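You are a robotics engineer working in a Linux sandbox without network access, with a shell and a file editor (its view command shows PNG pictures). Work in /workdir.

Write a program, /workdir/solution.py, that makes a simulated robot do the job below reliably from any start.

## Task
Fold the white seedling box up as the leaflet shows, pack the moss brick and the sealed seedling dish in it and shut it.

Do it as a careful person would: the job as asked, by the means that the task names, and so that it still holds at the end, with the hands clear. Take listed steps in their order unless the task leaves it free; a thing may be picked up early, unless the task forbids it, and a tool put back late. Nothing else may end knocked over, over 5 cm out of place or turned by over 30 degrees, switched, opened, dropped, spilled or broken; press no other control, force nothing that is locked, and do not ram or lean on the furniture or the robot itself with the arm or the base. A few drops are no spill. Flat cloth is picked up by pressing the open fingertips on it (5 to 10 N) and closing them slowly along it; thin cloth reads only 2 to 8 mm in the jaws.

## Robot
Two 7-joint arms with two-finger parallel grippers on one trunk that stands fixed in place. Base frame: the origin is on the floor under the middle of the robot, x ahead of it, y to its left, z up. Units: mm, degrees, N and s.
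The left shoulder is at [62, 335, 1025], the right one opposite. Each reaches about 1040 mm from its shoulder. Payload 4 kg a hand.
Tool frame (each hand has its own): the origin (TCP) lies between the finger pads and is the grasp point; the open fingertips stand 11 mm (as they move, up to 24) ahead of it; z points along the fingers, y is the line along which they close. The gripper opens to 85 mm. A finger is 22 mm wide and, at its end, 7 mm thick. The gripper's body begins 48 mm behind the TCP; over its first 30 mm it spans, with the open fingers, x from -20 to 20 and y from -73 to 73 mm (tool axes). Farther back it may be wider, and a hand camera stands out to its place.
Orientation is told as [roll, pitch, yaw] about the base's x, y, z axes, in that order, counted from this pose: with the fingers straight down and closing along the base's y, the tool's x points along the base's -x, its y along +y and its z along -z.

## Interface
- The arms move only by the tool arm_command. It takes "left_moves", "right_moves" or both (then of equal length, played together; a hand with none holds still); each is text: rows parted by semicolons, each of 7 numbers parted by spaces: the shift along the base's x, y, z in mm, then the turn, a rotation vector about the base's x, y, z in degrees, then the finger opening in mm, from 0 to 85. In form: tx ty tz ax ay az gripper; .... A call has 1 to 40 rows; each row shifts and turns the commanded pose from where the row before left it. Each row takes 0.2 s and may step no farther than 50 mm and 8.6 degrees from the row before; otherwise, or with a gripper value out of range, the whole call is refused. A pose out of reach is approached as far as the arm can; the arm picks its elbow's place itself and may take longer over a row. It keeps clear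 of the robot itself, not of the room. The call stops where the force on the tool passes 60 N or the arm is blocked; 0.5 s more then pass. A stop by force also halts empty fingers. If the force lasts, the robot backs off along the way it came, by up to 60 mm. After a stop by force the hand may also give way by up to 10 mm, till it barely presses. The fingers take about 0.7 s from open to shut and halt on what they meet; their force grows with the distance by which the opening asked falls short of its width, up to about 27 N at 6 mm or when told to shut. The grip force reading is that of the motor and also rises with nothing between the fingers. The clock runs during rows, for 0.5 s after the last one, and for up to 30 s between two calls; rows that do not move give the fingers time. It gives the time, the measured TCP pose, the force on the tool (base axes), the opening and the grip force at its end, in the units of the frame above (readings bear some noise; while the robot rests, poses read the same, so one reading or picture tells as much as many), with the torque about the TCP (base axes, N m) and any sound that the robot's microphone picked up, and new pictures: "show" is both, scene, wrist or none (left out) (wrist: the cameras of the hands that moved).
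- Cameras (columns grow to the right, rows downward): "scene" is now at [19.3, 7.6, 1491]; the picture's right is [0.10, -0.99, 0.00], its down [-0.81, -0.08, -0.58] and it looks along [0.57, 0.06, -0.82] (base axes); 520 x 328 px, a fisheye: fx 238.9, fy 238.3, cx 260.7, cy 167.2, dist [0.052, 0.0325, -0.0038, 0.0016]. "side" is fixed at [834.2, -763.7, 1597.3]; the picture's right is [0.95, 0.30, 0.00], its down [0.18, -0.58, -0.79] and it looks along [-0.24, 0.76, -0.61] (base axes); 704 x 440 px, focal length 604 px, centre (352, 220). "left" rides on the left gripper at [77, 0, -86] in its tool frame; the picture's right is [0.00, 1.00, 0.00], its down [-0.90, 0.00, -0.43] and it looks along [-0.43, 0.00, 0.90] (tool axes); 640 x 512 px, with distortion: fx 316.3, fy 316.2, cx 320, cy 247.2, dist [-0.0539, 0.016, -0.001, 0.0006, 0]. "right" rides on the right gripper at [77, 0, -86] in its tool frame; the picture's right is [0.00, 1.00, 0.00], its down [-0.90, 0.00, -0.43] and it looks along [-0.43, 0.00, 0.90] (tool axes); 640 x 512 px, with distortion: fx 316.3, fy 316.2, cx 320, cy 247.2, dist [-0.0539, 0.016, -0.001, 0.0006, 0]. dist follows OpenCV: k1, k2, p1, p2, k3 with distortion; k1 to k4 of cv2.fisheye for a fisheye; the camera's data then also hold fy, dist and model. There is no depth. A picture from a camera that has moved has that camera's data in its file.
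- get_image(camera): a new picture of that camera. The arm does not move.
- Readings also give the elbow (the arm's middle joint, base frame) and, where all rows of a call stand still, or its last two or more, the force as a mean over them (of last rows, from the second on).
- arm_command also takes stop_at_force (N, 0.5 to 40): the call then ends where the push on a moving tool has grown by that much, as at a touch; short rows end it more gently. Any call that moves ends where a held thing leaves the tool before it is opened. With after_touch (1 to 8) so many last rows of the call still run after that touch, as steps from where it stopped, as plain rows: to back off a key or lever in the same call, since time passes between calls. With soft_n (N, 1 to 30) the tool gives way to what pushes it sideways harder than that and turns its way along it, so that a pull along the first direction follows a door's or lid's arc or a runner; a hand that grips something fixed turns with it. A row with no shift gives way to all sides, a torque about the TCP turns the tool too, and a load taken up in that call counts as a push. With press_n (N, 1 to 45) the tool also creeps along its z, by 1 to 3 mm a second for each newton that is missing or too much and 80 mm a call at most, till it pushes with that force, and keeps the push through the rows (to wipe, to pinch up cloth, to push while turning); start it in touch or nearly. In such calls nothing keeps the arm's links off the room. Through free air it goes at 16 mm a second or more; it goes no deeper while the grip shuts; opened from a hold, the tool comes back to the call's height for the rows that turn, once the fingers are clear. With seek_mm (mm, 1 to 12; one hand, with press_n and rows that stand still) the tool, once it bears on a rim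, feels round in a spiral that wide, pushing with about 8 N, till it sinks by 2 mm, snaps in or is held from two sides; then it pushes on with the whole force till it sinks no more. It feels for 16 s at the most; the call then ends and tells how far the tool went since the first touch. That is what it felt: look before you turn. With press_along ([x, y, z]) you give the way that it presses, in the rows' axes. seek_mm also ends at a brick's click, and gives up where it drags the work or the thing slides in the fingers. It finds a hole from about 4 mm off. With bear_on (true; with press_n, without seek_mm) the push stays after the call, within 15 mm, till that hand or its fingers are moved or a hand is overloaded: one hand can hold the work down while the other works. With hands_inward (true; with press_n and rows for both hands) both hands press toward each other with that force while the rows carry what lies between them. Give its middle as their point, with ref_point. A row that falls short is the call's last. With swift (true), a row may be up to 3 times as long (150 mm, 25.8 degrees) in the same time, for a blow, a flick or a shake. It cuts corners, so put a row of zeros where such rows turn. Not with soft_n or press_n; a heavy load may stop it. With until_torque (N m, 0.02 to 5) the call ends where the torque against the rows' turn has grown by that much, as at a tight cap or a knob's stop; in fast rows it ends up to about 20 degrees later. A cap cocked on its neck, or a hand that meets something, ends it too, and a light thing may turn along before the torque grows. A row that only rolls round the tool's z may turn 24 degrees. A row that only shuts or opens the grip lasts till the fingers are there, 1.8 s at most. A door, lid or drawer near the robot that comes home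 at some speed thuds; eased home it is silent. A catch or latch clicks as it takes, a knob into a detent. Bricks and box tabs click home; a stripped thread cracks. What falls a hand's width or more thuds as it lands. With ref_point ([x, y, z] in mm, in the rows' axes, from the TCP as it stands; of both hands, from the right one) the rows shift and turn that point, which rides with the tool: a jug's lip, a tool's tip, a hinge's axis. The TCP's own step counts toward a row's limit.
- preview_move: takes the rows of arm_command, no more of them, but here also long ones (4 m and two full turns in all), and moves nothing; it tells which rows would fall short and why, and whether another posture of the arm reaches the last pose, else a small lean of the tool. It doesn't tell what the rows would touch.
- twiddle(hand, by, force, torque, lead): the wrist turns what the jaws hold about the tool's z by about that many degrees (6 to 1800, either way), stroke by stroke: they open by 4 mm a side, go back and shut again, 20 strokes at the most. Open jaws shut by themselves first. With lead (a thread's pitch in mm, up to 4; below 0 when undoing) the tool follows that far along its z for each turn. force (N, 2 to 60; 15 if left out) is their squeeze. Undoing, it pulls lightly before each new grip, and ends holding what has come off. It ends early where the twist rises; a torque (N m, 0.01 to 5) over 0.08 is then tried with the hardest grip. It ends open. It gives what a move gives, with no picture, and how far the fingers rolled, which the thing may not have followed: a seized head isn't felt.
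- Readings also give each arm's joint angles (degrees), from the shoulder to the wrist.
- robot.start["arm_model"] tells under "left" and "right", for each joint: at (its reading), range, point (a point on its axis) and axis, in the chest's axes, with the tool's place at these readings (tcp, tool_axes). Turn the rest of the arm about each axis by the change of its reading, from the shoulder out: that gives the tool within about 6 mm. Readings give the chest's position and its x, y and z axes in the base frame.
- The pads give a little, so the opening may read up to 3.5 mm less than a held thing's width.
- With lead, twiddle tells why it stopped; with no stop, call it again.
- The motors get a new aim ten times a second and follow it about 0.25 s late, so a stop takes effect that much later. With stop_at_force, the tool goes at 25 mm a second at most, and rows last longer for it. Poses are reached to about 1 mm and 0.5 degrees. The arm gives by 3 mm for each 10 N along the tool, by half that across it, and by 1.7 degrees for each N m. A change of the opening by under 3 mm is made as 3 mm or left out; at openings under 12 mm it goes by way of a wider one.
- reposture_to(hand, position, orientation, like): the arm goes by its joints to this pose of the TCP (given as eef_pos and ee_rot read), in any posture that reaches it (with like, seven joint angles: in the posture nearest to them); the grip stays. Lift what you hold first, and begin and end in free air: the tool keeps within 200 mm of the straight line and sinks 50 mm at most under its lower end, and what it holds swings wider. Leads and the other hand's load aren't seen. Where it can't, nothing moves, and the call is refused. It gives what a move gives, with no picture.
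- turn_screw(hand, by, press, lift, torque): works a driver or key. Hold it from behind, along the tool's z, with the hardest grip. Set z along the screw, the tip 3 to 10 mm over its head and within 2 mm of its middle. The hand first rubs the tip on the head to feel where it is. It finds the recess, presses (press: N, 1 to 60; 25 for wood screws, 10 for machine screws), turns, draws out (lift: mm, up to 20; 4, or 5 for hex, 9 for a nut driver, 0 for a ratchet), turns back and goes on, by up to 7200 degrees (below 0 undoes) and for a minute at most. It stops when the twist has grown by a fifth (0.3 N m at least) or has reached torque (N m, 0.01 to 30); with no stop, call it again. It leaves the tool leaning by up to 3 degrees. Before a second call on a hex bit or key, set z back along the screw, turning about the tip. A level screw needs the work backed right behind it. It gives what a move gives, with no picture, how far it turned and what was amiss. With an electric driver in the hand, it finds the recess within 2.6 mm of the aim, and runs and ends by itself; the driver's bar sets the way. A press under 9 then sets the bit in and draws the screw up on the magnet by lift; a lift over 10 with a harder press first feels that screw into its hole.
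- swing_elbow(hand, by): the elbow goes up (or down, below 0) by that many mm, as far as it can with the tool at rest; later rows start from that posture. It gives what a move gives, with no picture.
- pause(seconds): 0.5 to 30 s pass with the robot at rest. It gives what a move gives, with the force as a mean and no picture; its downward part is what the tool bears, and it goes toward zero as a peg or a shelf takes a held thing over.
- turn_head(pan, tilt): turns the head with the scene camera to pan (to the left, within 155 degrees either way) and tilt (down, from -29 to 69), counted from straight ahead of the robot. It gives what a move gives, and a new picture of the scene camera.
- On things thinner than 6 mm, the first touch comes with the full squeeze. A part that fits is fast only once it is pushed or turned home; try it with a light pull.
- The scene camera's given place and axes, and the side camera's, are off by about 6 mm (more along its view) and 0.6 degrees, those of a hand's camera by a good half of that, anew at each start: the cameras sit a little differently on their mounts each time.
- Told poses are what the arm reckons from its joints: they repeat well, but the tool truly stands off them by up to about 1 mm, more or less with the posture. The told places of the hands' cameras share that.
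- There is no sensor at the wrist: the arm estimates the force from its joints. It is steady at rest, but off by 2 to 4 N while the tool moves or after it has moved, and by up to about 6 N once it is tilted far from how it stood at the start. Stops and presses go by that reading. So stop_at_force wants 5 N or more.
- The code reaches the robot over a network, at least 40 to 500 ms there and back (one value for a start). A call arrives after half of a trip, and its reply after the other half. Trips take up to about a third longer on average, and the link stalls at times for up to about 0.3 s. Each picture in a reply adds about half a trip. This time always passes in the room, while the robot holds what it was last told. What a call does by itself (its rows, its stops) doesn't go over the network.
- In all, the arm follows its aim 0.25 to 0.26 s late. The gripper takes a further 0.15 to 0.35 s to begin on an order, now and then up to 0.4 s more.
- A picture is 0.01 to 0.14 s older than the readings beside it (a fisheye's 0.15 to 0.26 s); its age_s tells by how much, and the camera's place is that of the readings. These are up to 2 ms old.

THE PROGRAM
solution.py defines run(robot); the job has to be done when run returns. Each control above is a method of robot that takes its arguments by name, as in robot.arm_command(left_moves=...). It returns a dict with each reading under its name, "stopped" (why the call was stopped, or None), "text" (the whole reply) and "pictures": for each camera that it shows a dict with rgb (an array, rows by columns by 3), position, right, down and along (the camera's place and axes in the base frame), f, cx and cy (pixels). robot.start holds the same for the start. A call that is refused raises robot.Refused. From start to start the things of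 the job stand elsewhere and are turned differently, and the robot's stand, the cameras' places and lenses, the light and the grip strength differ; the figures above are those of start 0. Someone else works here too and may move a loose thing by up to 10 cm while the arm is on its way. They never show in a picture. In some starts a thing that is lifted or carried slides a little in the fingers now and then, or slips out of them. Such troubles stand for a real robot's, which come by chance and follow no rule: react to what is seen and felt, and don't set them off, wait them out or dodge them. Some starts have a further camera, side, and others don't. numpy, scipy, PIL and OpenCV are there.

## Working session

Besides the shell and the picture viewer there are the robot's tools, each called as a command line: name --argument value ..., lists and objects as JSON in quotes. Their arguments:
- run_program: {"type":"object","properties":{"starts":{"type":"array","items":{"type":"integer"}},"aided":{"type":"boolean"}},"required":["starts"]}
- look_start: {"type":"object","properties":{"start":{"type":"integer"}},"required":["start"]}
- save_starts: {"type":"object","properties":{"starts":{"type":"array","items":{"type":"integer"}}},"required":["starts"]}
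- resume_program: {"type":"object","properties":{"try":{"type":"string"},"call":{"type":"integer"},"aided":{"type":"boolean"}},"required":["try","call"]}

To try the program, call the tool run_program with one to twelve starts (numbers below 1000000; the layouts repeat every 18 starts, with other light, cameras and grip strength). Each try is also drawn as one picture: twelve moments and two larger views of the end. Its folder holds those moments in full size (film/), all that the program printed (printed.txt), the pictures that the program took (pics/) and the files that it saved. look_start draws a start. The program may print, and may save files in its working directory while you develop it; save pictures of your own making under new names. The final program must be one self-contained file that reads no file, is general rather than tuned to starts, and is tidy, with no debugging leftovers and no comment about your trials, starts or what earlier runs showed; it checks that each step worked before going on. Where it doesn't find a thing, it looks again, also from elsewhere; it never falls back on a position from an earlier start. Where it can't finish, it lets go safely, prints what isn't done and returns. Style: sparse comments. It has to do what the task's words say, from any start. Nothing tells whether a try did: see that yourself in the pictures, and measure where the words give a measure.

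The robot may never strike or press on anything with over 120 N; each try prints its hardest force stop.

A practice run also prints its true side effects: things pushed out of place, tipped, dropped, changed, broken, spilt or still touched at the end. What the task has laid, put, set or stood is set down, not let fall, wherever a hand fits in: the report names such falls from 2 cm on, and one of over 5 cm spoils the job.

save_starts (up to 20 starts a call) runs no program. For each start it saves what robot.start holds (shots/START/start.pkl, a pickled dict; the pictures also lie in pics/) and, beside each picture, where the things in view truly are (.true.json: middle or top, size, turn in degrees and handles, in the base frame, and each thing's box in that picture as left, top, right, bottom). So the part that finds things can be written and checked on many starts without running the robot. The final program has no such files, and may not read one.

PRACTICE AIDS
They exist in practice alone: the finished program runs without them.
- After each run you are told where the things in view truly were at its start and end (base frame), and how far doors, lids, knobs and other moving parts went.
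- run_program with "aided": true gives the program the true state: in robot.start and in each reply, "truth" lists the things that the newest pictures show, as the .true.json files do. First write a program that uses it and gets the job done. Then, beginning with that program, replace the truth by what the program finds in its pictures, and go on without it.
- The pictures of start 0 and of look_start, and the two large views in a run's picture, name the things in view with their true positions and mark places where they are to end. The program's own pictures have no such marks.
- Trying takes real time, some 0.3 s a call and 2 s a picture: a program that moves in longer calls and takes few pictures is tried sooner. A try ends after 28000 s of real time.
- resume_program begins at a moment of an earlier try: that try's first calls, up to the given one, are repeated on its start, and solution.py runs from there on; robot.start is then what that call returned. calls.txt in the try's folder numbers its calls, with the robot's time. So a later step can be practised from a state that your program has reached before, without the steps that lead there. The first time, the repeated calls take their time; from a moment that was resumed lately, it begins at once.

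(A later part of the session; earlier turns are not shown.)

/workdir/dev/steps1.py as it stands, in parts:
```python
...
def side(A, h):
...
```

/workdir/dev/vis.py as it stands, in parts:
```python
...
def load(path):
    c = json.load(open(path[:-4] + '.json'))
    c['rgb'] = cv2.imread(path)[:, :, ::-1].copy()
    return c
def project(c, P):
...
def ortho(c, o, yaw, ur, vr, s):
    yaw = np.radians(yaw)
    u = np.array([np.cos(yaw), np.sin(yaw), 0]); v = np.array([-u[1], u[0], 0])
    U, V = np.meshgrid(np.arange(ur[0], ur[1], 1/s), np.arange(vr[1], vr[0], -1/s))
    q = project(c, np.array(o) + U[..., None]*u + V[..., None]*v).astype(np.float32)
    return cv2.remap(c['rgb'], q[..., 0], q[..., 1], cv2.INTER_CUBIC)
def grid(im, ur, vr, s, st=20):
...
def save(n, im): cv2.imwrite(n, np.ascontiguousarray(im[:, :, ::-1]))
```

resume_program --try "runs/028_start13" --call 88 --aided true

```text
start 13: the program ran to its end; ended at 151 s after 33 calls; force stops 0; side effects: seedling box front is still touched; seedling box inner is still touched; picture: runs/031_start13/film.png
truly, at the start (base frame, mm): white seedling box middle [478.0, 129.0, 741.0], turned -78.0 degrees; moss brick middle [712.0, -54.0, 748.0], turned 27.0 degrees; white seedling box inside top [479.0, 129.0, 743.0], turned -78.0 degrees; sealed seedling dish middle [546.0, -74.0, 748.0], turned 115.0 degrees; white seedling box right side middle [500.0, 24.0, 741.0], turned to 0.0 degrees (shut 90.0, open 0.0); red vent plug middle [728.0, -170.0, 750.0], turned 135.0 degrees; white seedling box right front ear middle [413.0, 6.0, 741.0], turned to -0.0 degrees (shut 90.0, open 0.0); white seedling box left side middle [456.0, 234.0, 741.0], turned to 0.0 degrees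 (shut 90.0, open 0.0); white seedling box right back ear middle [584.0, 42.0, 741.0], turned to 0.0 degrees (shut 90.0, open 0.0); white seedling box left back ear middle [541.0, 251.0, 741.0], turned to 0.0 degrees (shut 90.0, open 0.0); white seedling box left front ear middle [369.0, 216.0, 741.0], turned to -0.0 degrees (shut 90.0, open 0.0); white seedling box back wall middle [563.0, 147.0, 741.0], turned to -0.0 degrees (shut 90.0, open 0.0); red vent plug middle [774.0, -216.0, 750.0], turned 135.0 degrees; white seedling box left lid wing middle [626.0, 259.0, 741.0], turned to 0.0 degrees (shut 90.0, open 0.0); white seedling box front wall middle [392.0, 111.0, 741.0], turned to -0.0 degrees (shut 90.0, open 0.0); white seedling box right lid wing middle [666.0, 69.0, 741.0], turned to 0.0 degrees (shut 90.0, open 0.0)
truly, at the end (base frame, mm): white seedling box middle [468.0, 139.0, 741.0], turned -77.0 degrees; moss brick middle [712.0, -54.0, 748.0], turned 27.0 degrees; white seedling box inside top [470.0, 139.0, 743.0], turned -77.0 degrees; sealed seedling dish middle [546.0, -74.0, 748.0], turned 115.0 degrees; white seedling box inner wall middle [430.0, 129.0, 789.0], turned to 74.2 degrees (shut 90.0, open 0.0); white seedling box wall top middle [409.0, 125.0, 786.0], turned to 8.5 degrees (shut 90.0, open 0.0); white seedling box front wall middle [406.0, 124.0, 762.0], turned to 96.7 degrees (shut 90.0, open 0.0); white seedling box left front ear middle [403.0, 197.0, 768.0], turned to 120.4 degrees (shut 90.0, open 0.0); white seedling box left side middle [447.0, 229.0, 761.0], turned to 72.7 degrees (shut 90.0, open 0.0); white seedling box right front ear middle [436.0, 57.0, 768.0], turned to 120.8 degrees (shut 90.0, open 0.0);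 white seedling box right side middle [490.0, 48.0, 761.0], turned to 72.6 degrees (shut 90.0, open 0.0); white seedling box left back ear middle [519.0, 223.0, 768.0], turned to 78.0 degrees (shut 90.0, open 0.0); white seedling box back wall middle [553.0, 158.0, 741.0], turned to 0.0 degrees (shut 90.0, open 0.0); white seedling box right back ear middle [551.0, 85.0, 768.0], turned to 78.5 degrees (shut 90.0, open 0.0); white seedling box lid middle [633.0, 177.0, 742.0], turned to -0.0 degrees (shut 90.0, open 0.0); white seedling box left lid wing middle [614.0, 272.0, 742.0], turned to 0.1 degrees (shut 90.0, open 0.0)
truly, parts that move: white seedling box right side turns from 90 (shut) to 0 (open) degrees: 0 at the start, 0 to 72.7 on the way, 72.6 at the end; white seedling box right front ear turns from 90 (shut) to 0 (open) degrees: -0 at the start, -0 to 122.9 on the way, 120.8 at the end; white seedling box left side turns from 90 (shut) to 0 (open) degrees: 0 at the start, 0 to 72.9 on the way, 72.7 at the end; white seedling box right back ear turns from 90 (shut) to 0 (open) degrees: 0 at the start, 0 to 78.7 on the way, 78.5 at the end; white seedling box left back ear turns from 90 (shut) to 0 (open) degrees: 0 at the start, 0 to 78.2 on the way, 78 at the end; white seedling box left front ear turns from 90 (shut) to 0 (open) degrees: -0 at the start, -0 to 122 on the way, 120.4 at the end; white seedling box back wall turns from 90 (shut) to 0 (open) degrees: -0 at the start, -0 to 0.3 on the way, 0 at the end; white seedling box left lid wing turns from 90 (shut) to 0 (open) degrees: 0 at the start, 0 to 0.1 on the way, 0.1 at the end
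[ 31.6 -90.3  65. ] [ 1.8 -3.1 -0.9]   T ([486.0, 129.0, 741.0], -78.0, 0) FRONT 54 INNER 57 Lbe 78 Lfe 78 Ls 64 Rbe 79 Rfe 78 Rs 63 TOP 5
[ 31.4 -66.8  68.3] [ 0.5 -3.2  1.8]   T ([486.0, 129.0, 741.0], -78.0, 0) FRONT 67 INNER 66 Lbe 78 Lfe 78 Ls 64 Rbe 79 Rfe 78 Rs 63 TOP 7
[ 31.4 -50.7  63.1] [ 1.9 -4.   5.2]   T ([486.0, 129.0, 741.0], -78.0, 0) FRONT 79 INNER 71 Lbe 78 Lfe 90 Ls 65 Rbe 79 Rfe 91 Rs 64 TOP 8
[ 31.3 -44.2  61.3] [ 2.1 -2.4  8.5]   T ([486.0, 129.0, 741.0], -78.0, 0) FRONT 86 INNER 70 Lbe 78 Lfe 100 Ls 66 Rbe 79 Rfe 101 Rs 65 TOP 8
[ 31.3 -40.5  59.7] [ 2.7  0.1 14.7]   T ([486.0, 129.0, 741.0], -78.0, 0) FRONT 90 INNER 70 Lbe 78 Lfe 106 Ls 66 Rbe 79 Rfe 107 Rs 66 TOP 8
[ 31.5 -37.9  57.8] [ 4.6  5.9 28.7]   T ([486.0, 129.0, 741.0], -78.0, 0) FRONT 92 INNER 70 Lbe 78 Lfe 111 Ls 68 Rbe 79 Rfe 112 Rs 67 TOP 8
right t 130.5 tip [ 31.4 -37.4  57.6] err [-0.6 10.7 15.2] F [ 4.1 -2.8  3.5] g 0.0 stopped in row 1 (right hand): the arm was blocked; the commanded pose 
[ 31.4 -37.4  57.6] [ 4.1 -2.8  3.5]   T ([486.0, 129.0, 741.0], -78.0, 0) FRONT 93 INNER 72 Lbe 78 Lfe 112 Ls 69 Rbe 79 Rfe 113 Rs 68 TOP 8
[-20.2 -65.9  63.9] [ 0.5 -0.4  0.5]   T ([486.0, 129.0, 741.0], -78.0, 0) FRONT 93 INNER 72 Lbe 78 Lfe 113 Ls 69 Rbe 79 Rfe 114 Rs 69 TOP 8
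[-19.3 -60.1  41.9] [ 2.5  5.8 14.2]   T ([468.0, 131.0, 741.0], -76.0, 0) FRONT 97 INNER 72 Lbe 78 Lfe 121 Ls 72 Rbe 79 Rfe 122 Rs 72 TOP 9
[-18.8 -69.2  17.6] [4.8 1.5 8.7]   T ([463.0, 135.0, 741.0], -76.0, 0) FRONT 97 INNER 74 Lbe 78 Lfe 121 Ls 72 Rbe 78 Rfe 122 Rs 72 TOP 8
[-19.9 -70.1  11.1] [ 3.2 -1.7  7.2]   T ([463.0, 137.0, 741.0], -77.0, 0) FRONT 97 INNER 74 Lbe 78 Lfe 122 Ls 73 Rbe 78 Rfe 122 Rs 72 TOP 8
[-19.9 -70.   11.1] [ 2.9 -1.8  7.1]   T ([463.0, 137.0, 741.0], -77.0, 0) FRONT 97 INNER 74 Lbe 78 Lfe 122 Ls 73 Rbe 78 Rfe 123 Rs 73 TOP 8
59.2 None[-19.8 -69.6  10.7] [ 2.3 -2.2  6.8]   T ([463.0, 137.0, 741.0], -77.0, 0) FRONT 98 INNER 74 Lbe 78 Lfe 122 Ls 73 Rbe 78 Rfe 123 Rs 73 TOP 8
56.0 None[-21.5 -61.6  15.7] [ 0.6 -2.7  4.4]   T ([468.0, 139.0, 741.0], -77.0, 0) FRONT 97 INNER 74 Lbe 78 Lfe 120 Ls 73 Rbe 78 Rfe 121 Rs 72 TOP 8
56.4 None[-21.3 -61.5  15.6] [-0.3 -2.1  5.5]   T ([468.0, 139.0, 741.0], -77.0, 0) FRONT 97 INNER 74 Lbe 78 Lfe 120 Ls 73 Rbe 78 Rfe 121 Rs 73 TOP 8
```

```bash
cd /workdir; cat dev/lib1.py; cat dev/steps1.py; cat dev/steps2.py; cat dev/mk.sh; ls runs | tail -8
```

```text
import numpy as np, cv2, json
from scipy.spatial.transform import Rotation as Rot
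np.set_printoptions(precision=1, suppress=True, linewidth=200)

R0 = np.diag([-1.0, 1.0, -1.0])
CAM_T = np.array([77.0, 0.0, -86.0])
CAM_R = np.array([[0, 1, 0], [-0.902, 0, -0.432], [-0.432, 0, 0.902]]).T
X, Y, Z = np.eye(3)
L, R_ = 'left', 'right'

def unit(v):
    v = np.asarray(v, float)
    return v / np.linalg.norm(v)
def rot(axis, deg):
    return Rot.from_rotvec(unit(axis) * deg, degrees=True).as_matrix()
def rpy_to_R(rpy):
    return Rot.from_euler('xyz', rpy, degrees=True).as_matrix() @ R0
def R_to_rpy(R):
    return Rot.from_matrix(R @ R0.T).as_euler('xyz', degrees=True)
def tip(g):
    return np.sqrt(57.5 ** 2 - (g / 2 - 5.5) ** 2) - 33
def axes(z, x):
    z = unit(z); x = unit(np.asarray(x, float) - np.dot(x, z) * z)
    return np.array([x, np.cross(z, x), z]).T
def tool(cam_az, lean=0, lean_az=0):
    """Fingers down, camera on the side cam_az, the wrist leaning toward lean_az."""
    R = axes(-Z, rot(Z, cam_az) @ X)
    return rot(rot(Z, lean_az) @ Y, lean) @ R

SHORT = {'back wall': 'BACK', 'front wall': 'FRONT', 'inner wall': 'INNER', 'wall top': 'TOP', 'lid': 'LID', 'lid flap': 'FLAP', 'left side': 'Ls', 'right side': 'Rs', 'left back ear': 'Lbe', 'right back ear': 'Rbe', 'left front ear': 'Lfe', 'right front ear': 'Rfe', 'left lid wing': 'Lw', 'right lid wing': 'Rw'}
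class Arms:
    def __init__(s, robot):
        s.r = robot
        s.last = robot.start
        s.p, s.R, s.g = {}, {}, {}
        s.o, s.F = np.zeros(3), np.eye(3)
        for h in ('left', 'right'):
            s.sync(h)
            s.g[h] = min(85.0, s.last[h + '_grip_width'])
    def sync(s, h):
        s.p[h] = np.array(s.last[h + '_eef_pos'], float)
        s.R[h] = rpy_to_R(s.last[h + '_ee_rot'])
    def frame(s, o, yaw):
        s.o, s.F = np.array(o, float), rot(Z, yaw)
    def pose(s, pt, R, g, at=(0, 0, 0)):
        """Box-frame point of the fingertip point `at` -> TCP pose in base."""
        R = s.F @ R
        return s.o + s.F @ np.array(pt, float) - R @ (np.array(at, float) + [0, 0, tip(g)]), R, g
    def where(s, h, at=(0, 0, 0)):
        R = rpy_to_R(s.last[h + '_ee_rot'])
        p = np.array(s.last[h + '_eef_pos']) + R @ (np.array(at, float) + [0, 0, tip(s.g[h])])
        return s.F.T @ (p - s.o)
    def force(s, h):
        return s.F.T @ np.array(s.last[h + '_ft_force'])
    def play(s, paths, step=45, turn=8, show=None, quiet=False, **kw):
        hs = list(paths)
        rows = {h: [] for h in hs}
        cur = {h: (s.p[h], s.R[h], s.g[h]) for h in hs}
        for k in range(max(len(paths[h]) for h in hs)):
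            seg, n = {}, 1
            for h in hs:
                q = paths[h][min(k, len(paths[h]) - 1)]
                d = q[0] - cur[h][0]
                w = Rot.from_matrix(q[1] @ cur[h][1].T).as_rotvec(degrees=True)
                n = int(max(n, np.ceil(np.linalg.norm(d) / step - 1e-6), np.ceil(np.linalg.norm(w) / turn - 1e-6)))
                seg[h] = d, w, cur[h][2], q[2]
                cur[h] = q
            for h in hs:
                d, w, g0, g1 = seg[h]
                rows[h] += [' '.join('%.3f' % v for v in [*(d / n), *(w / n), g1]) for i in range(n)]
        N = len(rows[hs[0]])
        for i in range(0, N, 40):
            a = {h + '_moves': ';'.join(rows[h][i:i + 40]) for h in hs}
            if show and i + 40 >= N: a['show'] = show
            s.last = s.r.arm_command(**a, **kw)
            if s.last['stopped']: break
        for h in hs:
            s.p[h], s.R[h], s.g[h] = cur[h]
            err = s.F.T @ (np.array(s.last[h + '_eef_pos']) - s.p[h])
            if not quiet or s.last['stopped']:
                print(h, 't', s.last['clock'], 'tip', s.where(h), 'err', err, 'F', s.force(h), 'g', s.last[h + '_grip_width'], (s.last['stopped'] or '')[:70], s.last.get('sound', ''))
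            if 'short' in s.last['text']: print('   !!', [l for l in s.last['text'].split('\n') if 'short' in l][0][:200])
            if s.last['stopped'] or np.linalg.norm(err) > 8 or 'press_n' in kw:
                s.sync(h)
        return s.last
    def go(s, h, *path, **kw):
        return s.play({h: list(path)}, **kw)
    def here(s, h, d=(0, 0, 0), g=None):
        return s.p[h] + s.F @ np.array(d, float), s.R[h], s.g[h] if g is None else g
    def repost(s, h, q, like=None):
        kw = {} if like is None else dict(like=list(like))
        s.last = s.r.reposture_to(hand=h, position=list(q[0]), orientation=list(R_to_rpy(q[1])), **kw)
        s.sync(h)
        print('repost', h, s.last[h + '_joint angles'], s.last['stopped'])
    def cam_at(s, target, along, down, dist, g=85):
        along = unit(along); down = unit(down - np.dot(down, along) * along)
        Rc = np.array([np.cross(down, along), down, along]).T
        R = s.F @ Rot.from_matrix(Rc @ CAM_R.T).as_matrix()
        return s.o + s.F @ (np.array(target) - along * dist) - R @ CAM_T, R, g
    def truth(s, cam=None):
        r = s.r.get_image(camera=cam) if cam else s.last
        T = {t['name'].replace('white seedling box', '').strip(): t for t in r.get('truth', [])}
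        b = T.get('')
        print('   T', (b['centre'], b['yaw'], b['tilt']) if b else '', ' '.join('%s %.0f' % (SHORT[k], t['now']) for k, t in sorted(T.items()) if 'now' in t and abs(t['now']) > 1.5))
        return T

def true_box(r):
    b = [t for t in r['truth'] if t['name'] == 'white seedling box'][0]
    return [b['centre'][0], b['centre'][1], 740.0], b['yaw']

def nominal(h):
    return 1 if h == R_ else -1

def preview(A, h, *path):
    rows, cur = [], (A.p[h], A.R[h])
    for q in path:
        rows.append(' '.join('%.2f' % v for v in [*(q[0] - cur[0]), *Rot.from_matrix(q[1] @ cur[1].T).as_rotvec(degrees=True), q[2]]))
        cur = q
    return A.r.preview_move(**{h + '_moves': ';'.join(rows)})['text']

SHUT = np.array([[x, sy * y, z] for x in (-11, 11) for sy in (-1, 1) for y, z in ((7, 0), (13, -6))])
def corner(R, n):
    """The corner of the shut fingertips that first meets a face with outward normal n."""
    return SHUT[np.argmin(SHUT @ R.T @ n)]

SG = {R_: 1, L: -1}
OTHER = {R_: L, L: R_}
def hand(h, az=0, lean=0, toward=0):
    return tool(az, lean, toward) if h == R_ else tool(180 - az, lean, 180 - toward)
def cs(deg):
    return np.cos(np.radians(deg)), np.sin(np.radians(deg))

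def locate(A):
    r = A.r.get_image(camera='side')
    T = {t['name'].replace('white seedling box', '').strip(): t for t in r['truth']}
    o, yaw = true_box(r)
    A.frame(o, yaw)

def hold(A, h, u, v, lean=22, g=50, n=36):
    R = hand(h, 0, lean)
    A.go(h, A.pose([u, v, 75], R, g, (11, 0, 0)), A.pose([u, v, 6], R, g, (11, 0, 0)), quiet=True)
    A.go(h, A.here(h), A.here(h), A.here(h), press_n=n, press_along=[0, 0, -1], bear_on=True, quiet=True)

def unhold(A, h, dz=75):
    A.go(h, A.here(h, [0, 0, 15], A.g[h] + 8), A.here(h, [0, 0, dz], A.g[h] + 8), quiet=True)
    A.sync(h)

def park(A, h):
    A.go(h, A.pose([SG[h] * 150, 0, 90], hand(h), 0), quiet=True)

def side(A, h):
    s = SG[h]
    at = (-11, 0, 0)
    P = lambda u, z, lean=0: A.pose([s * u, 0, z], hand(h, 0, lean), 0, at)
    A.go(h, P(135, 70), P(132, 8), P(131, -2), quiet=True)
    al = list(A.F @ [-s, 0, 0])
    path = [P(131, -2)] * 6 + [P(90 + 41 * cs(t)[0], 41 * cs(t)[1]) for t in (8, 16, 24, 32, 40)]
    A.go(h, *path, press_n=15, press_along=al, quiet=True)
    def on(t):
        c, n = cs(t)
        if t <= 90:
            return P(86.5 + (41 - 3 * c) * c + 1.5 * n, 41 * n - 11, max(0, t - 50) / 4)
        return P(86.5 + 29 * c + 1.5 * n, 1.5 + 29 * n - 1.5 * c, (t - 50) / 4)
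    A.go(h, P(140, 24), quiet=True); A.sync(h)
    A.go(h, P(135, 2), *[on(t) for t in range(20, 141, 10)], quiet=True)
    print(A.where(h, at), A.force(h), end=''); A.truth('side')
    A.go(h, on(120), on(100), on(80), P(125, 35, 15), P(125, 70, 15), quiet=True)

def ears(A, h):
    s = SG[h]
    for e in (-1, 1):
        P = lambda u, v, z=18: A.pose([s * u, e * v, z], hand(h, 0, 15), 0)
        A.go(h, P(125, 97, 70), P(125, 97), *[P(u, v) for u, v in [(90, 97), (65, 90), (52, 65), (52, 45), (60, 33)]], quiet=True)
        A.truth('side')
        A.go(h, P(50, 30), P(45, 30, 30), P(45, 30, 75), quiet=True)

def tray1(A):
    A.play({h: [A.pose([SG[h] * 170, -20, 220], hand(h, az), 0) for az in (270, 180, 90, 0)] for h in SG}, quiet=True)
    for h in (R_, L):
        park(A, h)
        locate(A)
        hold(A, OTHER[h], -SG[h] * 35, 0)
        side(A, h)
        park(A, h)
        unhold(A, OTHER[h])
    for h in (R_, L):
        park(A, h)
        locate(A)
        hold(A, OTHER[h], -SG[h] * 45, 0, 25, 20)
        ears(A, h)
        park(A, h)
        unhold(A, OTHER[h])
    park(A, R_)

def rep(A, h, at=(0, 0, 0), cam='side'):
    print(A.where(h, at), A.force(h), end=''); A.truth(cam)

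def hold_back(A, h, u=0, v=5, lean=30, g=44, n=42):
    R = tool(90, lean, 90)
    A.go(h, A.pose([u, v, 90], R, g, (11, 0, 0)), A.pose([u, v, 6], R, g, (11, 0, 0)), quiet=True)
    A.go(h, A.here(h), A.here(h), A.here(h), A.here(h), press_n=n, press_along=[0, 0, -1], bear_on=True)

def front_pry(A):
    h = R_
    at = (11, 0, 0)
    P = lambda v, z, lean=0: A.pose([0, v, z], tool(90, lean, 270), 0, at)
    A.go(h, P(-165, 90), quiet=True)
    hold_back(A, L)
    A.go(h, P(-162, 8), P(-158, -1.5), P(-152, -1.5), P(-143, -1.5), quiet=True)
    arc = lambda t: np.array([0, -39 * cs(t)[0], 39 * cs(t)[1]])
    t0 = 0
    for ts, dn in (((0, 0, 0, 4, 10, 18, 26), 5), ((32, 38, 44, 50), 32), ((56, 62, 68, 74), 55)):
        A.go(h, *[A.here(h, arc(t) - arc(t0)) for t in ts], press_n=18, press_along=list(A.F @ [0, cs(dn)[0], -cs(dn)[1]]), quiet=True)
        t0 = ts[-1]
        rep(A, h, at)
    A.go(h, P(-150, 45), P(-175, 40), quiet=True); A.sync(h)
    rep(A, h, at)

def chain(a, b, c, d, off=1.5):
    e = lambda t: np.array([-cs(t)[0], cs(t)[1]])
    t = a + b + c
    return np.array([-66.5, 1.4]) + 41 * e(a) + 7 * e(a + b) + d * e(t) - off * np.array([cs(t)[1], cs(t)[0]])

def front_hook(A):
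    h = R_
    at = (11, 0, 0)
    P = lambda v, z, lean=0: A.pose([0, v, z], tool(90, lean, 270), 0, at)
    A.go(h, P(-160, 2), P(-149, 2), P(-140, 12), P(-128, 22), P(-117, 30), P(-106, 28), P(-100, 25), quiet=True)
    rep(A, h, at)
    A.go(h, P(-115, 25), P(-140, 30), P(-140, 55), quiet=True)
    rep(A, h, at)

def front_lift(A):
    h = R_
    P = lambda v, z, g, lean=0: A.pose([0, v, z], tool(0, lean, 90), g)
    A.go(h, P(-125, 55, 60), P(-125, 55, 60), P(-122, 18, 60), P(-115, 18, 30), P(-115, 18, 0), P(-115, 18, 0), P(-115, 18, 0), quiet=True)
    rep(A, h)
    for a in (20, 40, 60, 75, 85):
        lean = a / 8
        A.go(h, P(*chain(a, 3, 87 + lean - a, 16, 0), 0, lean), quiet=True)
        rep(A, h)
    A.go(h, P(*chain(60, 3, 30, 16, 0), 0, 3), P(*chain(42, 3, 45, 16, 0), 0), quiet=True)
    A.go(h, A.here(h, g=36), A.here(h, g=36), A.here(h, [0, 0, 35], 36), quiet=True)
    rep(A, h)

def roll(A):
    h = R_
    R = tool(0, 28, 315)
    def P(a, b, c, d, off=1.5):
        t = a + b + c
        n = np.array([0, -cs(t)[1], -cs(t)[0]])
        k = SHUT @ R.T @ n
        return A.pose(np.array([32, *chain(a, b, c, d, off)]) - n * k.min(), R, 0)
    A.go(h, A.pose([32, -135, 90], R, 0), A.pose([32, -135, 45], R, 0), P(38, 5, 45, 23, 8), quiet=True)
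    for q in [(55, 7, 56, 24), (70, 8, 64, 26), (80, 9, 72, 27), (82, 11, 85, 27), (80, 14, 100, 27), (77, 16, 112, 27), (74, 18, 122, 27)]:
        A.go(h, P(*q), quiet=True)
        rep(A, h)

def squeeze(A):
    h = L
    unhold(A, L, 80)
    R = tool(180, 22, 180)
    P = lambda v, z, g: A.pose([-20, v, z], R, g)
    A.go(h, A.pose([-80, 10, 110], tool(135, 25, 135), 40), A.pose([-60, -66, 90], R, 40), P(-66, 65, 40), quiet=True)
    rep(A, h)
    for v, z, g in ((-66, 35, 40), (-65, 22, 40), (-64, 16, 30)):
        A.go(h, P(v, z, g), A.here(h) if 0 else P(v, z, g), quiet=True)
        rep(A, h)
    A.go(R_, A.here(R_, [10, 10, 15]), A.here(R_, [30, 0, 50]), quiet=True)
    rep(A, h)
    for v, z, g in ((-63, 16, 20), (-63, 16, 12), (-63, 16, 0)):
        A.go(h, P(v, z, g), P(v, z, g), quiet=True)
        print(A.last['left_grip_width'], A.last.get('sound'), end=''); rep(A, h)
#!/bin/bash
cat dev/lib1.py dev/steps1.py dev/steps2.py - > solution.py
024_start13
025_start13
026_start13
027_start13
028_start13
029_start13
030_start13
031_start13
```

```bash
cd /workdir; cat dev/vis.py; ls runs/031*/ runs/031*/pics; cat runs/031*/printed.txt; sed -n '/^def run/,$p' solution.py
```

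```text
import numpy as np, cv2, json
def load(path):
    c = json.load(open(path[:-4] + '.json'))
    c['rgb'] = cv2.imread(path)[:, :, ::-1].copy()
    return c
def project(c, P):
    P = np.asarray(P, float)
    d = P - np.array(c['position'])
    x, y, z = d @ np.array(c['right']), d @ np.array(c['down']), d @ np.array(c['along'])
    k = c.get('dist')
    if c.get('model') == 'fisheye':
        r = np.hypot(x, y) + 1e-9; t = np.arctan2(r, z)
        td = t * (1 + k[0]*t**2 + k[1]*t**4 + k[2]*t**6 + k[3]*t**8)
        a, b = x / r * td, y / r * td
    else:
        z = np.maximum(z, 1e-3)
        a, b = x / z, y / z
        if k is not None:
            r2 = np.minimum(a*a + b*b, 4); s = 1 + k[0]*r2 + k[1]*r2**2 + k[4]*r2**3
            a, b = a*s + 2*k[2]*a*b + k[3]*(r2 + 2*a*a), b*s + k[2]*(r2 + 2*b*b) + 2*k[3]*a*b
    return np.stack([c['cx'] + c['f']*a, c['cy'] + c.get('fy', c['f'])*b], -1)
def ortho(c, o, yaw, ur, vr, s):
    yaw = np.radians(yaw)
    u = np.array([np.cos(yaw), np.sin(yaw), 0]); v = np.array([-u[1], u[0], 0])
    U, V = np.meshgrid(np.arange(ur[0], ur[1], 1/s), np.arange(vr[1], vr[0], -1/s))
    q = project(c, np.array(o) + U[..., None]*u + V[..., None]*v).astype(np.float32)
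    return cv2.remap(c['rgb'], q[..., 0], q[..., 1], cv2.INTER_CUBIC)
def grid(im, ur, vr, s, st=20):
    im = im.copy()
    for a in range(int(np.ceil(ur[0]/st))*st, int(ur[1]), st):
        for b in range(int(np.ceil(vr[0]/st))*st, int(vr[1]), st):
            cv2.circle(im, (int((a-ur[0])*s), int((vr[1]-b)*s)), 1, (255,0,0), -1)
        cv2.putText(im, str(a), (int((a-ur[0])*s)-10, 12), 0, 0.4, (255,255,0))
    for b in range(int(np.ceil(vr[0]/st))*st, int(vr[1]), st):
        cv2.putText(im, str(b), (0, int((vr[1]-b)*s)+4), 0, 0.4, (255,255,0))
    return im
def save(n, im): cv2.imwrite(n, np.ascontiguousarray(im[:, :, ::-1]))
runs/031_start13/:
calls.txt
film
film.png
pics
printed.txt
solution.py

runs/031_start13/pics:
111_side.json
111_side.png
112_side.json
112_side.png
115_side.json
115_side.png
117_side.json
117_side.png
119_side.json
119_side.png
121_side.json
121_side.png
124_side.json
124_side.png
126_side.json
126_side.png
128_side.json
128_side.png
132_side.json
132_side.png
134_side.json
134_side.png
136_side.json
136_side.png
138_side.json
138_side.png
140_side.json
140_side.png
143_side.json
143_side.png
145_side.json
145_side.png
148_side.json
148_side.png
[ 31.6 -90.3  65. ] [ 1.8 -3.1 -0.9]   T ([486.0, 129.0, 741.0], -78.0, 0) FRONT 54 INNER 57 Lbe 78 Lfe 78 Ls 64 Rbe 79 Rfe 78 Rs 63 TOP 5
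[ 31.4 -66.8  68.3] [ 0.5 -3.2  1.8]   T ([486.0, 129.0, 741.0], -78.0, 0) FRONT 67 INNER 66 Lbe 78 Lfe 78 Ls 64 Rbe 79 Rfe 78 Rs 63 TOP 7
[ 31.4 -50.7  63.1] [ 1.9 -4.   5.2]   T ([486.0, 129.0, 741.0], -78.0, 0) FRONT 79 INNER 71 Lbe 78 Lfe 90 Ls 65 Rbe 79 Rfe 91 Rs 64 TOP 8
[ 31.3 -44.2  61.3] [ 2.1 -2.4  8.5]   T ([486.0, 129.0, 741.0], -78.0, 0) FRONT 86 INNER 70 Lbe 78 Lfe 100 Ls 66 Rbe 79 Rfe 101 Rs 65 TOP 8
[ 31.3 -40.5  59.7] [ 2.7  0.1 14.7]   T ([486.0, 129.0, 741.0], -78.0, 0) FRONT 90 INNER 70 Lbe 78 Lfe 106 Ls 66 Rbe 79 Rfe 107 Rs 66 TOP 8
[ 31.5 -37.9  57.8] [ 4.6  5.9 28.7]   T ([486.0, 129.0, 741.0], -78.0, 0) FRONT 92 INNER 70 Lbe 78 Lfe 111 Ls 68 Rbe 79 Rfe 112 Rs 67 TOP 8
right t 130.5 tip [ 31.4 -37.4  57.6] err [-0.6 10.7 15.2] F [ 4.1 -2.8  3.5] g 0.0 stopped in row 1 (right hand): the arm was blocked; the commanded pose 
[ 31.4 -37.4  57.6] [ 4.1 -2.8  3.5]   T ([486.0, 129.0, 741.0], -78.0, 0) FRONT 93 INNER 72 Lbe 78 Lfe 112 Ls 69 Rbe 79 Rfe 113 Rs 68 TOP 8
[-20.2 -65.9  63.9] [ 0.5 -0.4  0.5]   T ([486.0, 129.0, 741.0], -78.0, 0) FRONT 93 INNER 72 Lbe 78 Lfe 113 Ls 69 Rbe 79 Rfe 114 Rs 69 TOP 8
[-19.3 -60.1  41.9] [ 2.5  5.8 14.2]   T ([468.0, 131.0, 741.0], -76.0, 0) FRONT 97 INNER 72 Lbe 78 Lfe 121 Ls 72 Rbe 79 Rfe 122 Rs 72 TOP 9
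[-18.8 -69.2  17.6] [4.8 1.5 8.7]   T ([463.0, 135.0, 741.0], -76.0, 0) FRONT 97 INNER 74 Lbe 78 Lfe 121 Ls 72 Rbe 78 Rfe 122 Rs 72 TOP 8
[-19.9 -70.1  11.1] [ 3.2 -1.7  7.2]   T ([463.0, 137.0, 741.0], -77.0, 0) FRONT 97 INNER 74 Lbe 78 Lfe 122 Ls 73 Rbe 78 Rfe 122 Rs 72 TOP 8
[-19.9 -70.   11.1] [ 2.9 -1.8  7.1]   T ([463.0, 137.0, 741.0], -77.0, 0) FRONT 97 INNER 74 Lbe 78 Lfe 122 Ls 73 Rbe 78 Rfe 123 Rs 73 TOP 8
59.2 None[-19.8 -69.6  10.7] [ 2.3 -2.2  6.8]   T ([463.0, 137.0, 741.0], -77.0, 0) FRONT 98 INNER 74 Lbe 78 Lfe 122 Ls 73 Rbe 78 Rfe 123 Rs 73 TOP 8
56.0 None[-21.5 -61.6  15.7] [ 0.6 -2.7  4.4]   T ([468.0, 139.0, 741.0], -77.0, 0) FRONT 97 INNER 74 Lbe 78 Lfe 120 Ls 73 Rbe 78 Rfe 121 Rs 72 TOP 8
56.4 None[-21.3 -61.5  15.6] [-0.3 -2.1  5.5]   T ([468.0, 139.0, 741.0], -77.0, 0) FRONT 97 INNER 74 Lbe 78 Lfe 120 Ls 73 Rbe 78 Rfe 121 Rs 73 TOP 8
def run(robot):
    A = Arms(robot)
    A.g = {L: 44, R_: 36}
    locate(A)
    roll(A)
    squeeze(A)
```

```bash
cd /workdir; python3 -c "
import cv2,numpy as np,glob
fs=sorted(glob.glob('runs/031_start13/pics/*side.png'))
import sys; sys.path.insert(0,'dev'); import vis
c=vis.load(fs[0]); p=vis.project(c,[486,129,760]); print(p, c['rgb'].shape)
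x,y=int(p[0]),int(p[1])
ims=[cv2.resize(cv2.imread(fs[i])[max(0,y-90):y+80,x-130:x+110],None,fx=3,fy=3,interpolation=cv2.INTER_CUBIC) for i in (3,6,7,15)]
cv2.imwrite('tmp/a.png',np.vstack([np.hstack(ims[:2]),np.hstack(ims[2:])]))
"; ls start0 start0/pics; cat runs/031_start13/calls.txt | tail -5
```

```text
[320.57934463 272.53277057] (440, 704, 3)
start0:
pics

start0/pics:
000_left.json
000_left.png
000_right.json
000_right.png
000_scene.json
000_scene.png
000_side.json
000_side.png
117 142.9 s get_image
118 144.7 s arm_command
119 144.8 s get_image
120 150.6 s arm_command
121 150.7 s get_image
```

View /workdir/tmp/a.png

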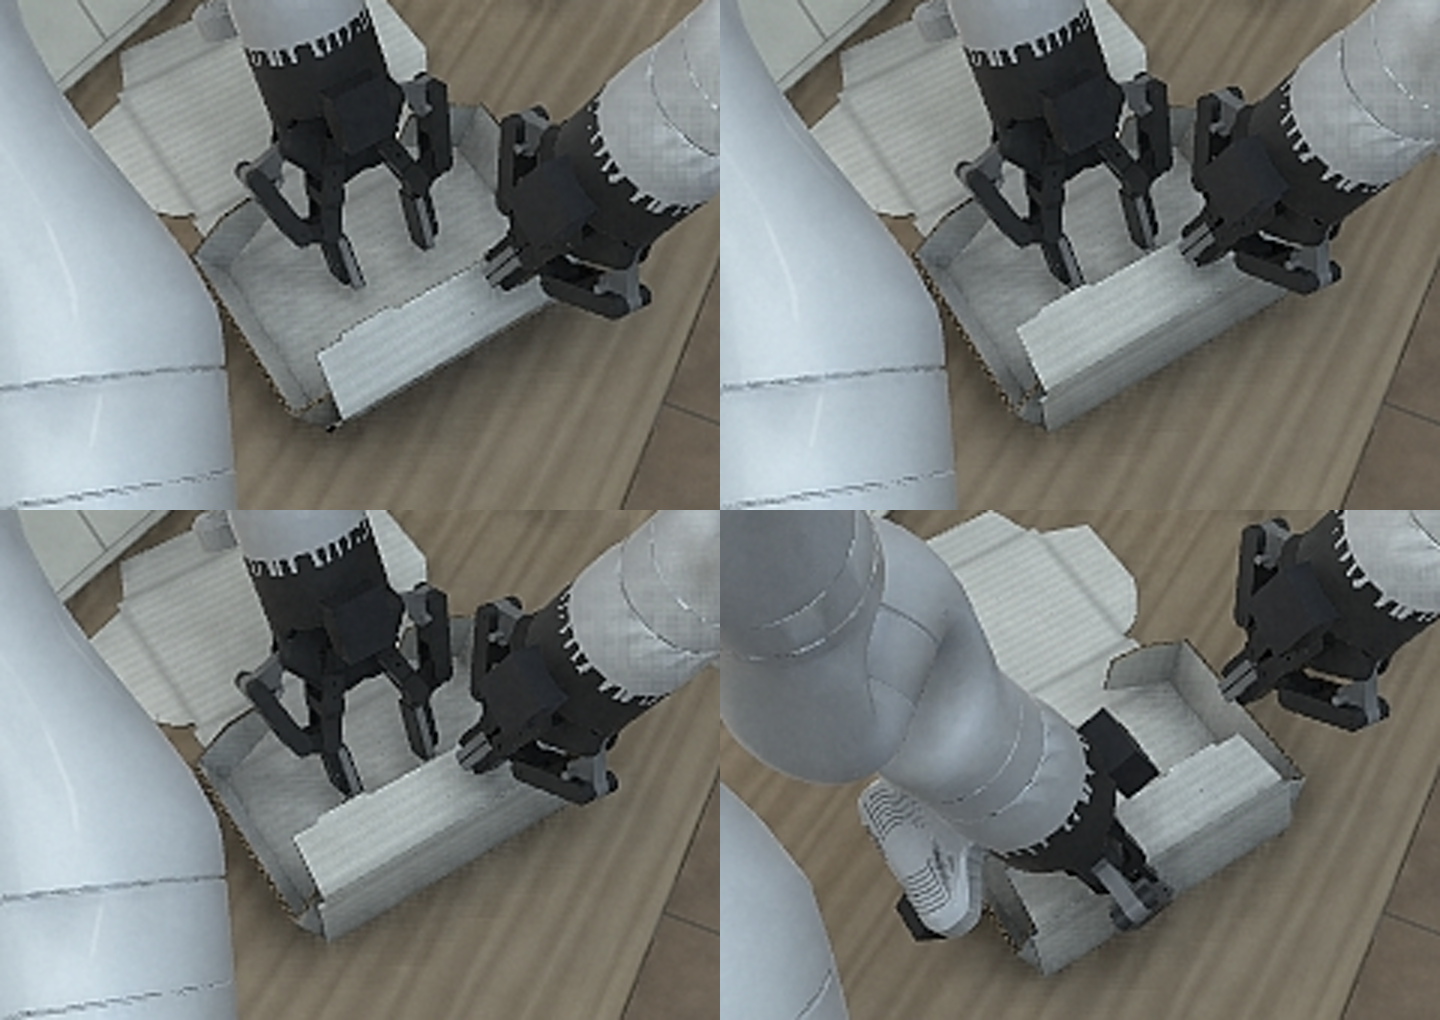

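```bash
cd /workdir; python3 -c "
import json
T=json.load(open('shots/13/pics/000_side.true.json')) if 0 else None
import glob
f=sorted(glob.glob('shots/13/pics/*true.json')); print(f)
T=json.load(open(f[0]))
for t in (T if isinstance(T,list) else T['things']): print(t)
" | cut -c1-330; ls tmp
```

```text
['shots/13/pics/000_left.true.json', 'shots/13/pics/000_right.true.json', 'shots/13/pics/000_scene.true.json', 'shots/13/pics/000_side.true.json']
{'name': 'white seedling box', 'centre': [478.0, 129.0, 741.0], 'size': [173.0, 133.0, 3.0], 'yaw': -78.0, 'tilt': 0, 'foot_top_z': [740.0, 743.0], 'box': [138, 97, 296, 225]}
{'name': 'moss brick', 'centre': [712.0, -54.0, 748.0], 'size': [75.0, 48.0, 17.0], 'yaw': 27.0, 'tilt': 0, 'foot_top_z': [740.0, 757.0], 'box': [100, 287, 156, 336]}
{'name': 'white seedling box inside', 'top': [479.0, 129.0, 743.0], 'size': [146.0, 96.0], 'yaw': -78.0}
{'name': 'sealed seedling dish', 'centre': [546.0, -74.0, 748.0], 'size': [54.0, 54.0, 17.0], 'yaw': 115.0, 'tilt': 0, 'foot_top_z': [740.0, 757.0], 'box': [62, 197, 106, 236]}
{'name': 'white seedling box right side', 'centre': [500.0, 24.0, 741.0], 'moves': 'turns', 'axis': [-0.98, -0.2, 0.0], 'pivot': [495.0, 44.0, 741.0], 'now': 0.0, 'shut_open': [90.0, 0.0], 'box': [111, 131, 178, 228]}
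{'name': 'red vent plug', 'centre': [728.0, -170.0, 750.0], 'size': [28.0, 28.0, 20.0], 'yaw': 135.0, 'tilt': 0, 'foot_top_z': [740.0, 760.0], 'box': [51, 311, 74, 329]}
{'name': 'white seedling box right front ear', 'centre': [413.0, 6.0, 741.0], 'handles': [[393.0, 6.0, 741.0]], 'moves': 'turns', 'axis': [-0.2, 0.98, 0.0], 'pivot': [438.0, 11.0, 741.0], 'now': -0.0, 'shut_open': [90.0, 0.0], 'box': [100, 88, 139, 139]}
{'name': 'white seedling box left side', 'centre': [456.0, 234.0, 741.0], 'moves': 'turns', 'axis': [0.98, 0.2, 0.0], 'pivot': [460.0, 214.0, 741.0], 'now': 0.0, 'shut_open': [90.0, 0.0], 'box': [269, 92, 324, 199]}
{'name': 'white seedling box right back ear', 'centre': [584.0, 42.0, 741.0], 'handles': [[600.0, 50.0, 741.0]], 'moves': 'turns', 'axis': [0.2, -0.98, 0.0], 'pivot': [562.0, 36.0, 741.0], 'now': 0.0, 'shut_open': [90.0, 0.0], 'box': [153, 223, 188, 256]}
{'name': 'white seedling box left back ear', 'centre': [541.0, 251.0, 741.0], 'handles': [[559.0, 247.0, 741.0]], 'moves': 'turns', 'axis': [0.2, -0.98, 0.0], 'pivot': [518.0, 247.0, 741.0], 'now': 0.0, 'shut_open': [90.0, 0.0], 'box': [296, 194, 326, 231]}
{'name': 'white seedling box left front ear', 'centre': [369.0, 216.0, 741.0], 'handles': [[352.0, 203.0, 741.0]], 'moves': 'turns', 'axis': [-0.2, 0.98, 0.0], 'pivot': [394.0, 222.0, 741.0], 'now': -0.0, 'shut_open': [90.0, 0.0], 'box': [260, 47, 301, 101]}
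{'name': 'white seedling box back wall', 'centre': [563.0, 147.0, 741.0], 'moves': 'turns', 'axis': [0.2, -0.98, 0.0], 'pivot': [543.0, 143.0, 741.0], 'now': -0.0, 'shut_open': [90.0, 0.0], 'box': [179, 201, 302, 251]}
{'name': 'red vent plug', 'centre': [774.0, -216.0, 750.0], 'size': [28.0, 28.0, 20.0], 'yaw': 135.0, 'tilt': 0, 'foot_top_z': [740.0, 760.0], 'box': [35, 332, 57, 350]}
{'name': 'white seedling box left lid wing', 'centre': [626.0, 259.0, 741.0], 'handles': [[633.0, 271.0, 741.0]], 'moves': 'turns', 'axis': [0.98, 0.2, 0.0], 'pivot': [627.0, 244.0, 741.0], 'now': 0.0, 'shut_open': [90.0, 0.0], 'box': [300, 232, 334, 295]}
{'name': 'white seedling box front wall', 'centre': [392.0, 111.0, 741.0], 'moves': 'turns', 'axis': [-0.2, 0.98, 0.0], 'pivot': [413.0, 115.0, 741.0], 'now': -0.0, 'shut_open': [90.0, 0.0], 'box': [124, 59, 270, 130]}
{'name': 'white seedling box right lid wing', 'centre': [666.0, 69.0, 741.0], 'handles': [[677.0, 61.0, 741.0]], 'moves': 'turns', 'axis': [-0.98, -0.2, 0.0], 'pivot': [660.0, 83.0, 741.0], 'now': 0.0, 'shut_open': [90.0, 0.0], 'box': [182, 253, 217, 311]}
a.png
top.py
```

```bash
cd /workdir; python3 -c "
import sys,json,glob; sys.path.insert(0,'dev'); import vis, numpy as np
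c=vis.load('shots/13/pics/000_left.png')
im=vis.ortho(c,[478.5,129,742.8],-78,(-150,150),(-170,280),2.2)
c=vis.load('shots/13/pics/000_side.png')
im2=vis.ortho(c,[478.5,129,742.8],-78,(-150,150),(-170,280),2.2)
vis.save('tmp/a.png',np.hstack([vis.grid(im,(-150,150),(-170,280),2.2),vis.grid(im2,(-150,150),(-170,280),2.2)]))
T=json.load(open('shots/13/pics/000_side.true.json'))
for t in T:
  if 'shut_open' in t or 'leaf' in t['name']: print(t['name'],t.get('shut_open'),t.get('handles'))
"
```

```text
Traceback (most recent call last):
  File "<string>", line 10, in <module>
    if 'shut_open' in t or 'leaf' in t['name']: print(t['name'],t.get('shut_open'),t.get('handles'))
                                     ~^^^^^^^^
TypeError: string indices must be integers, not 'str'
```

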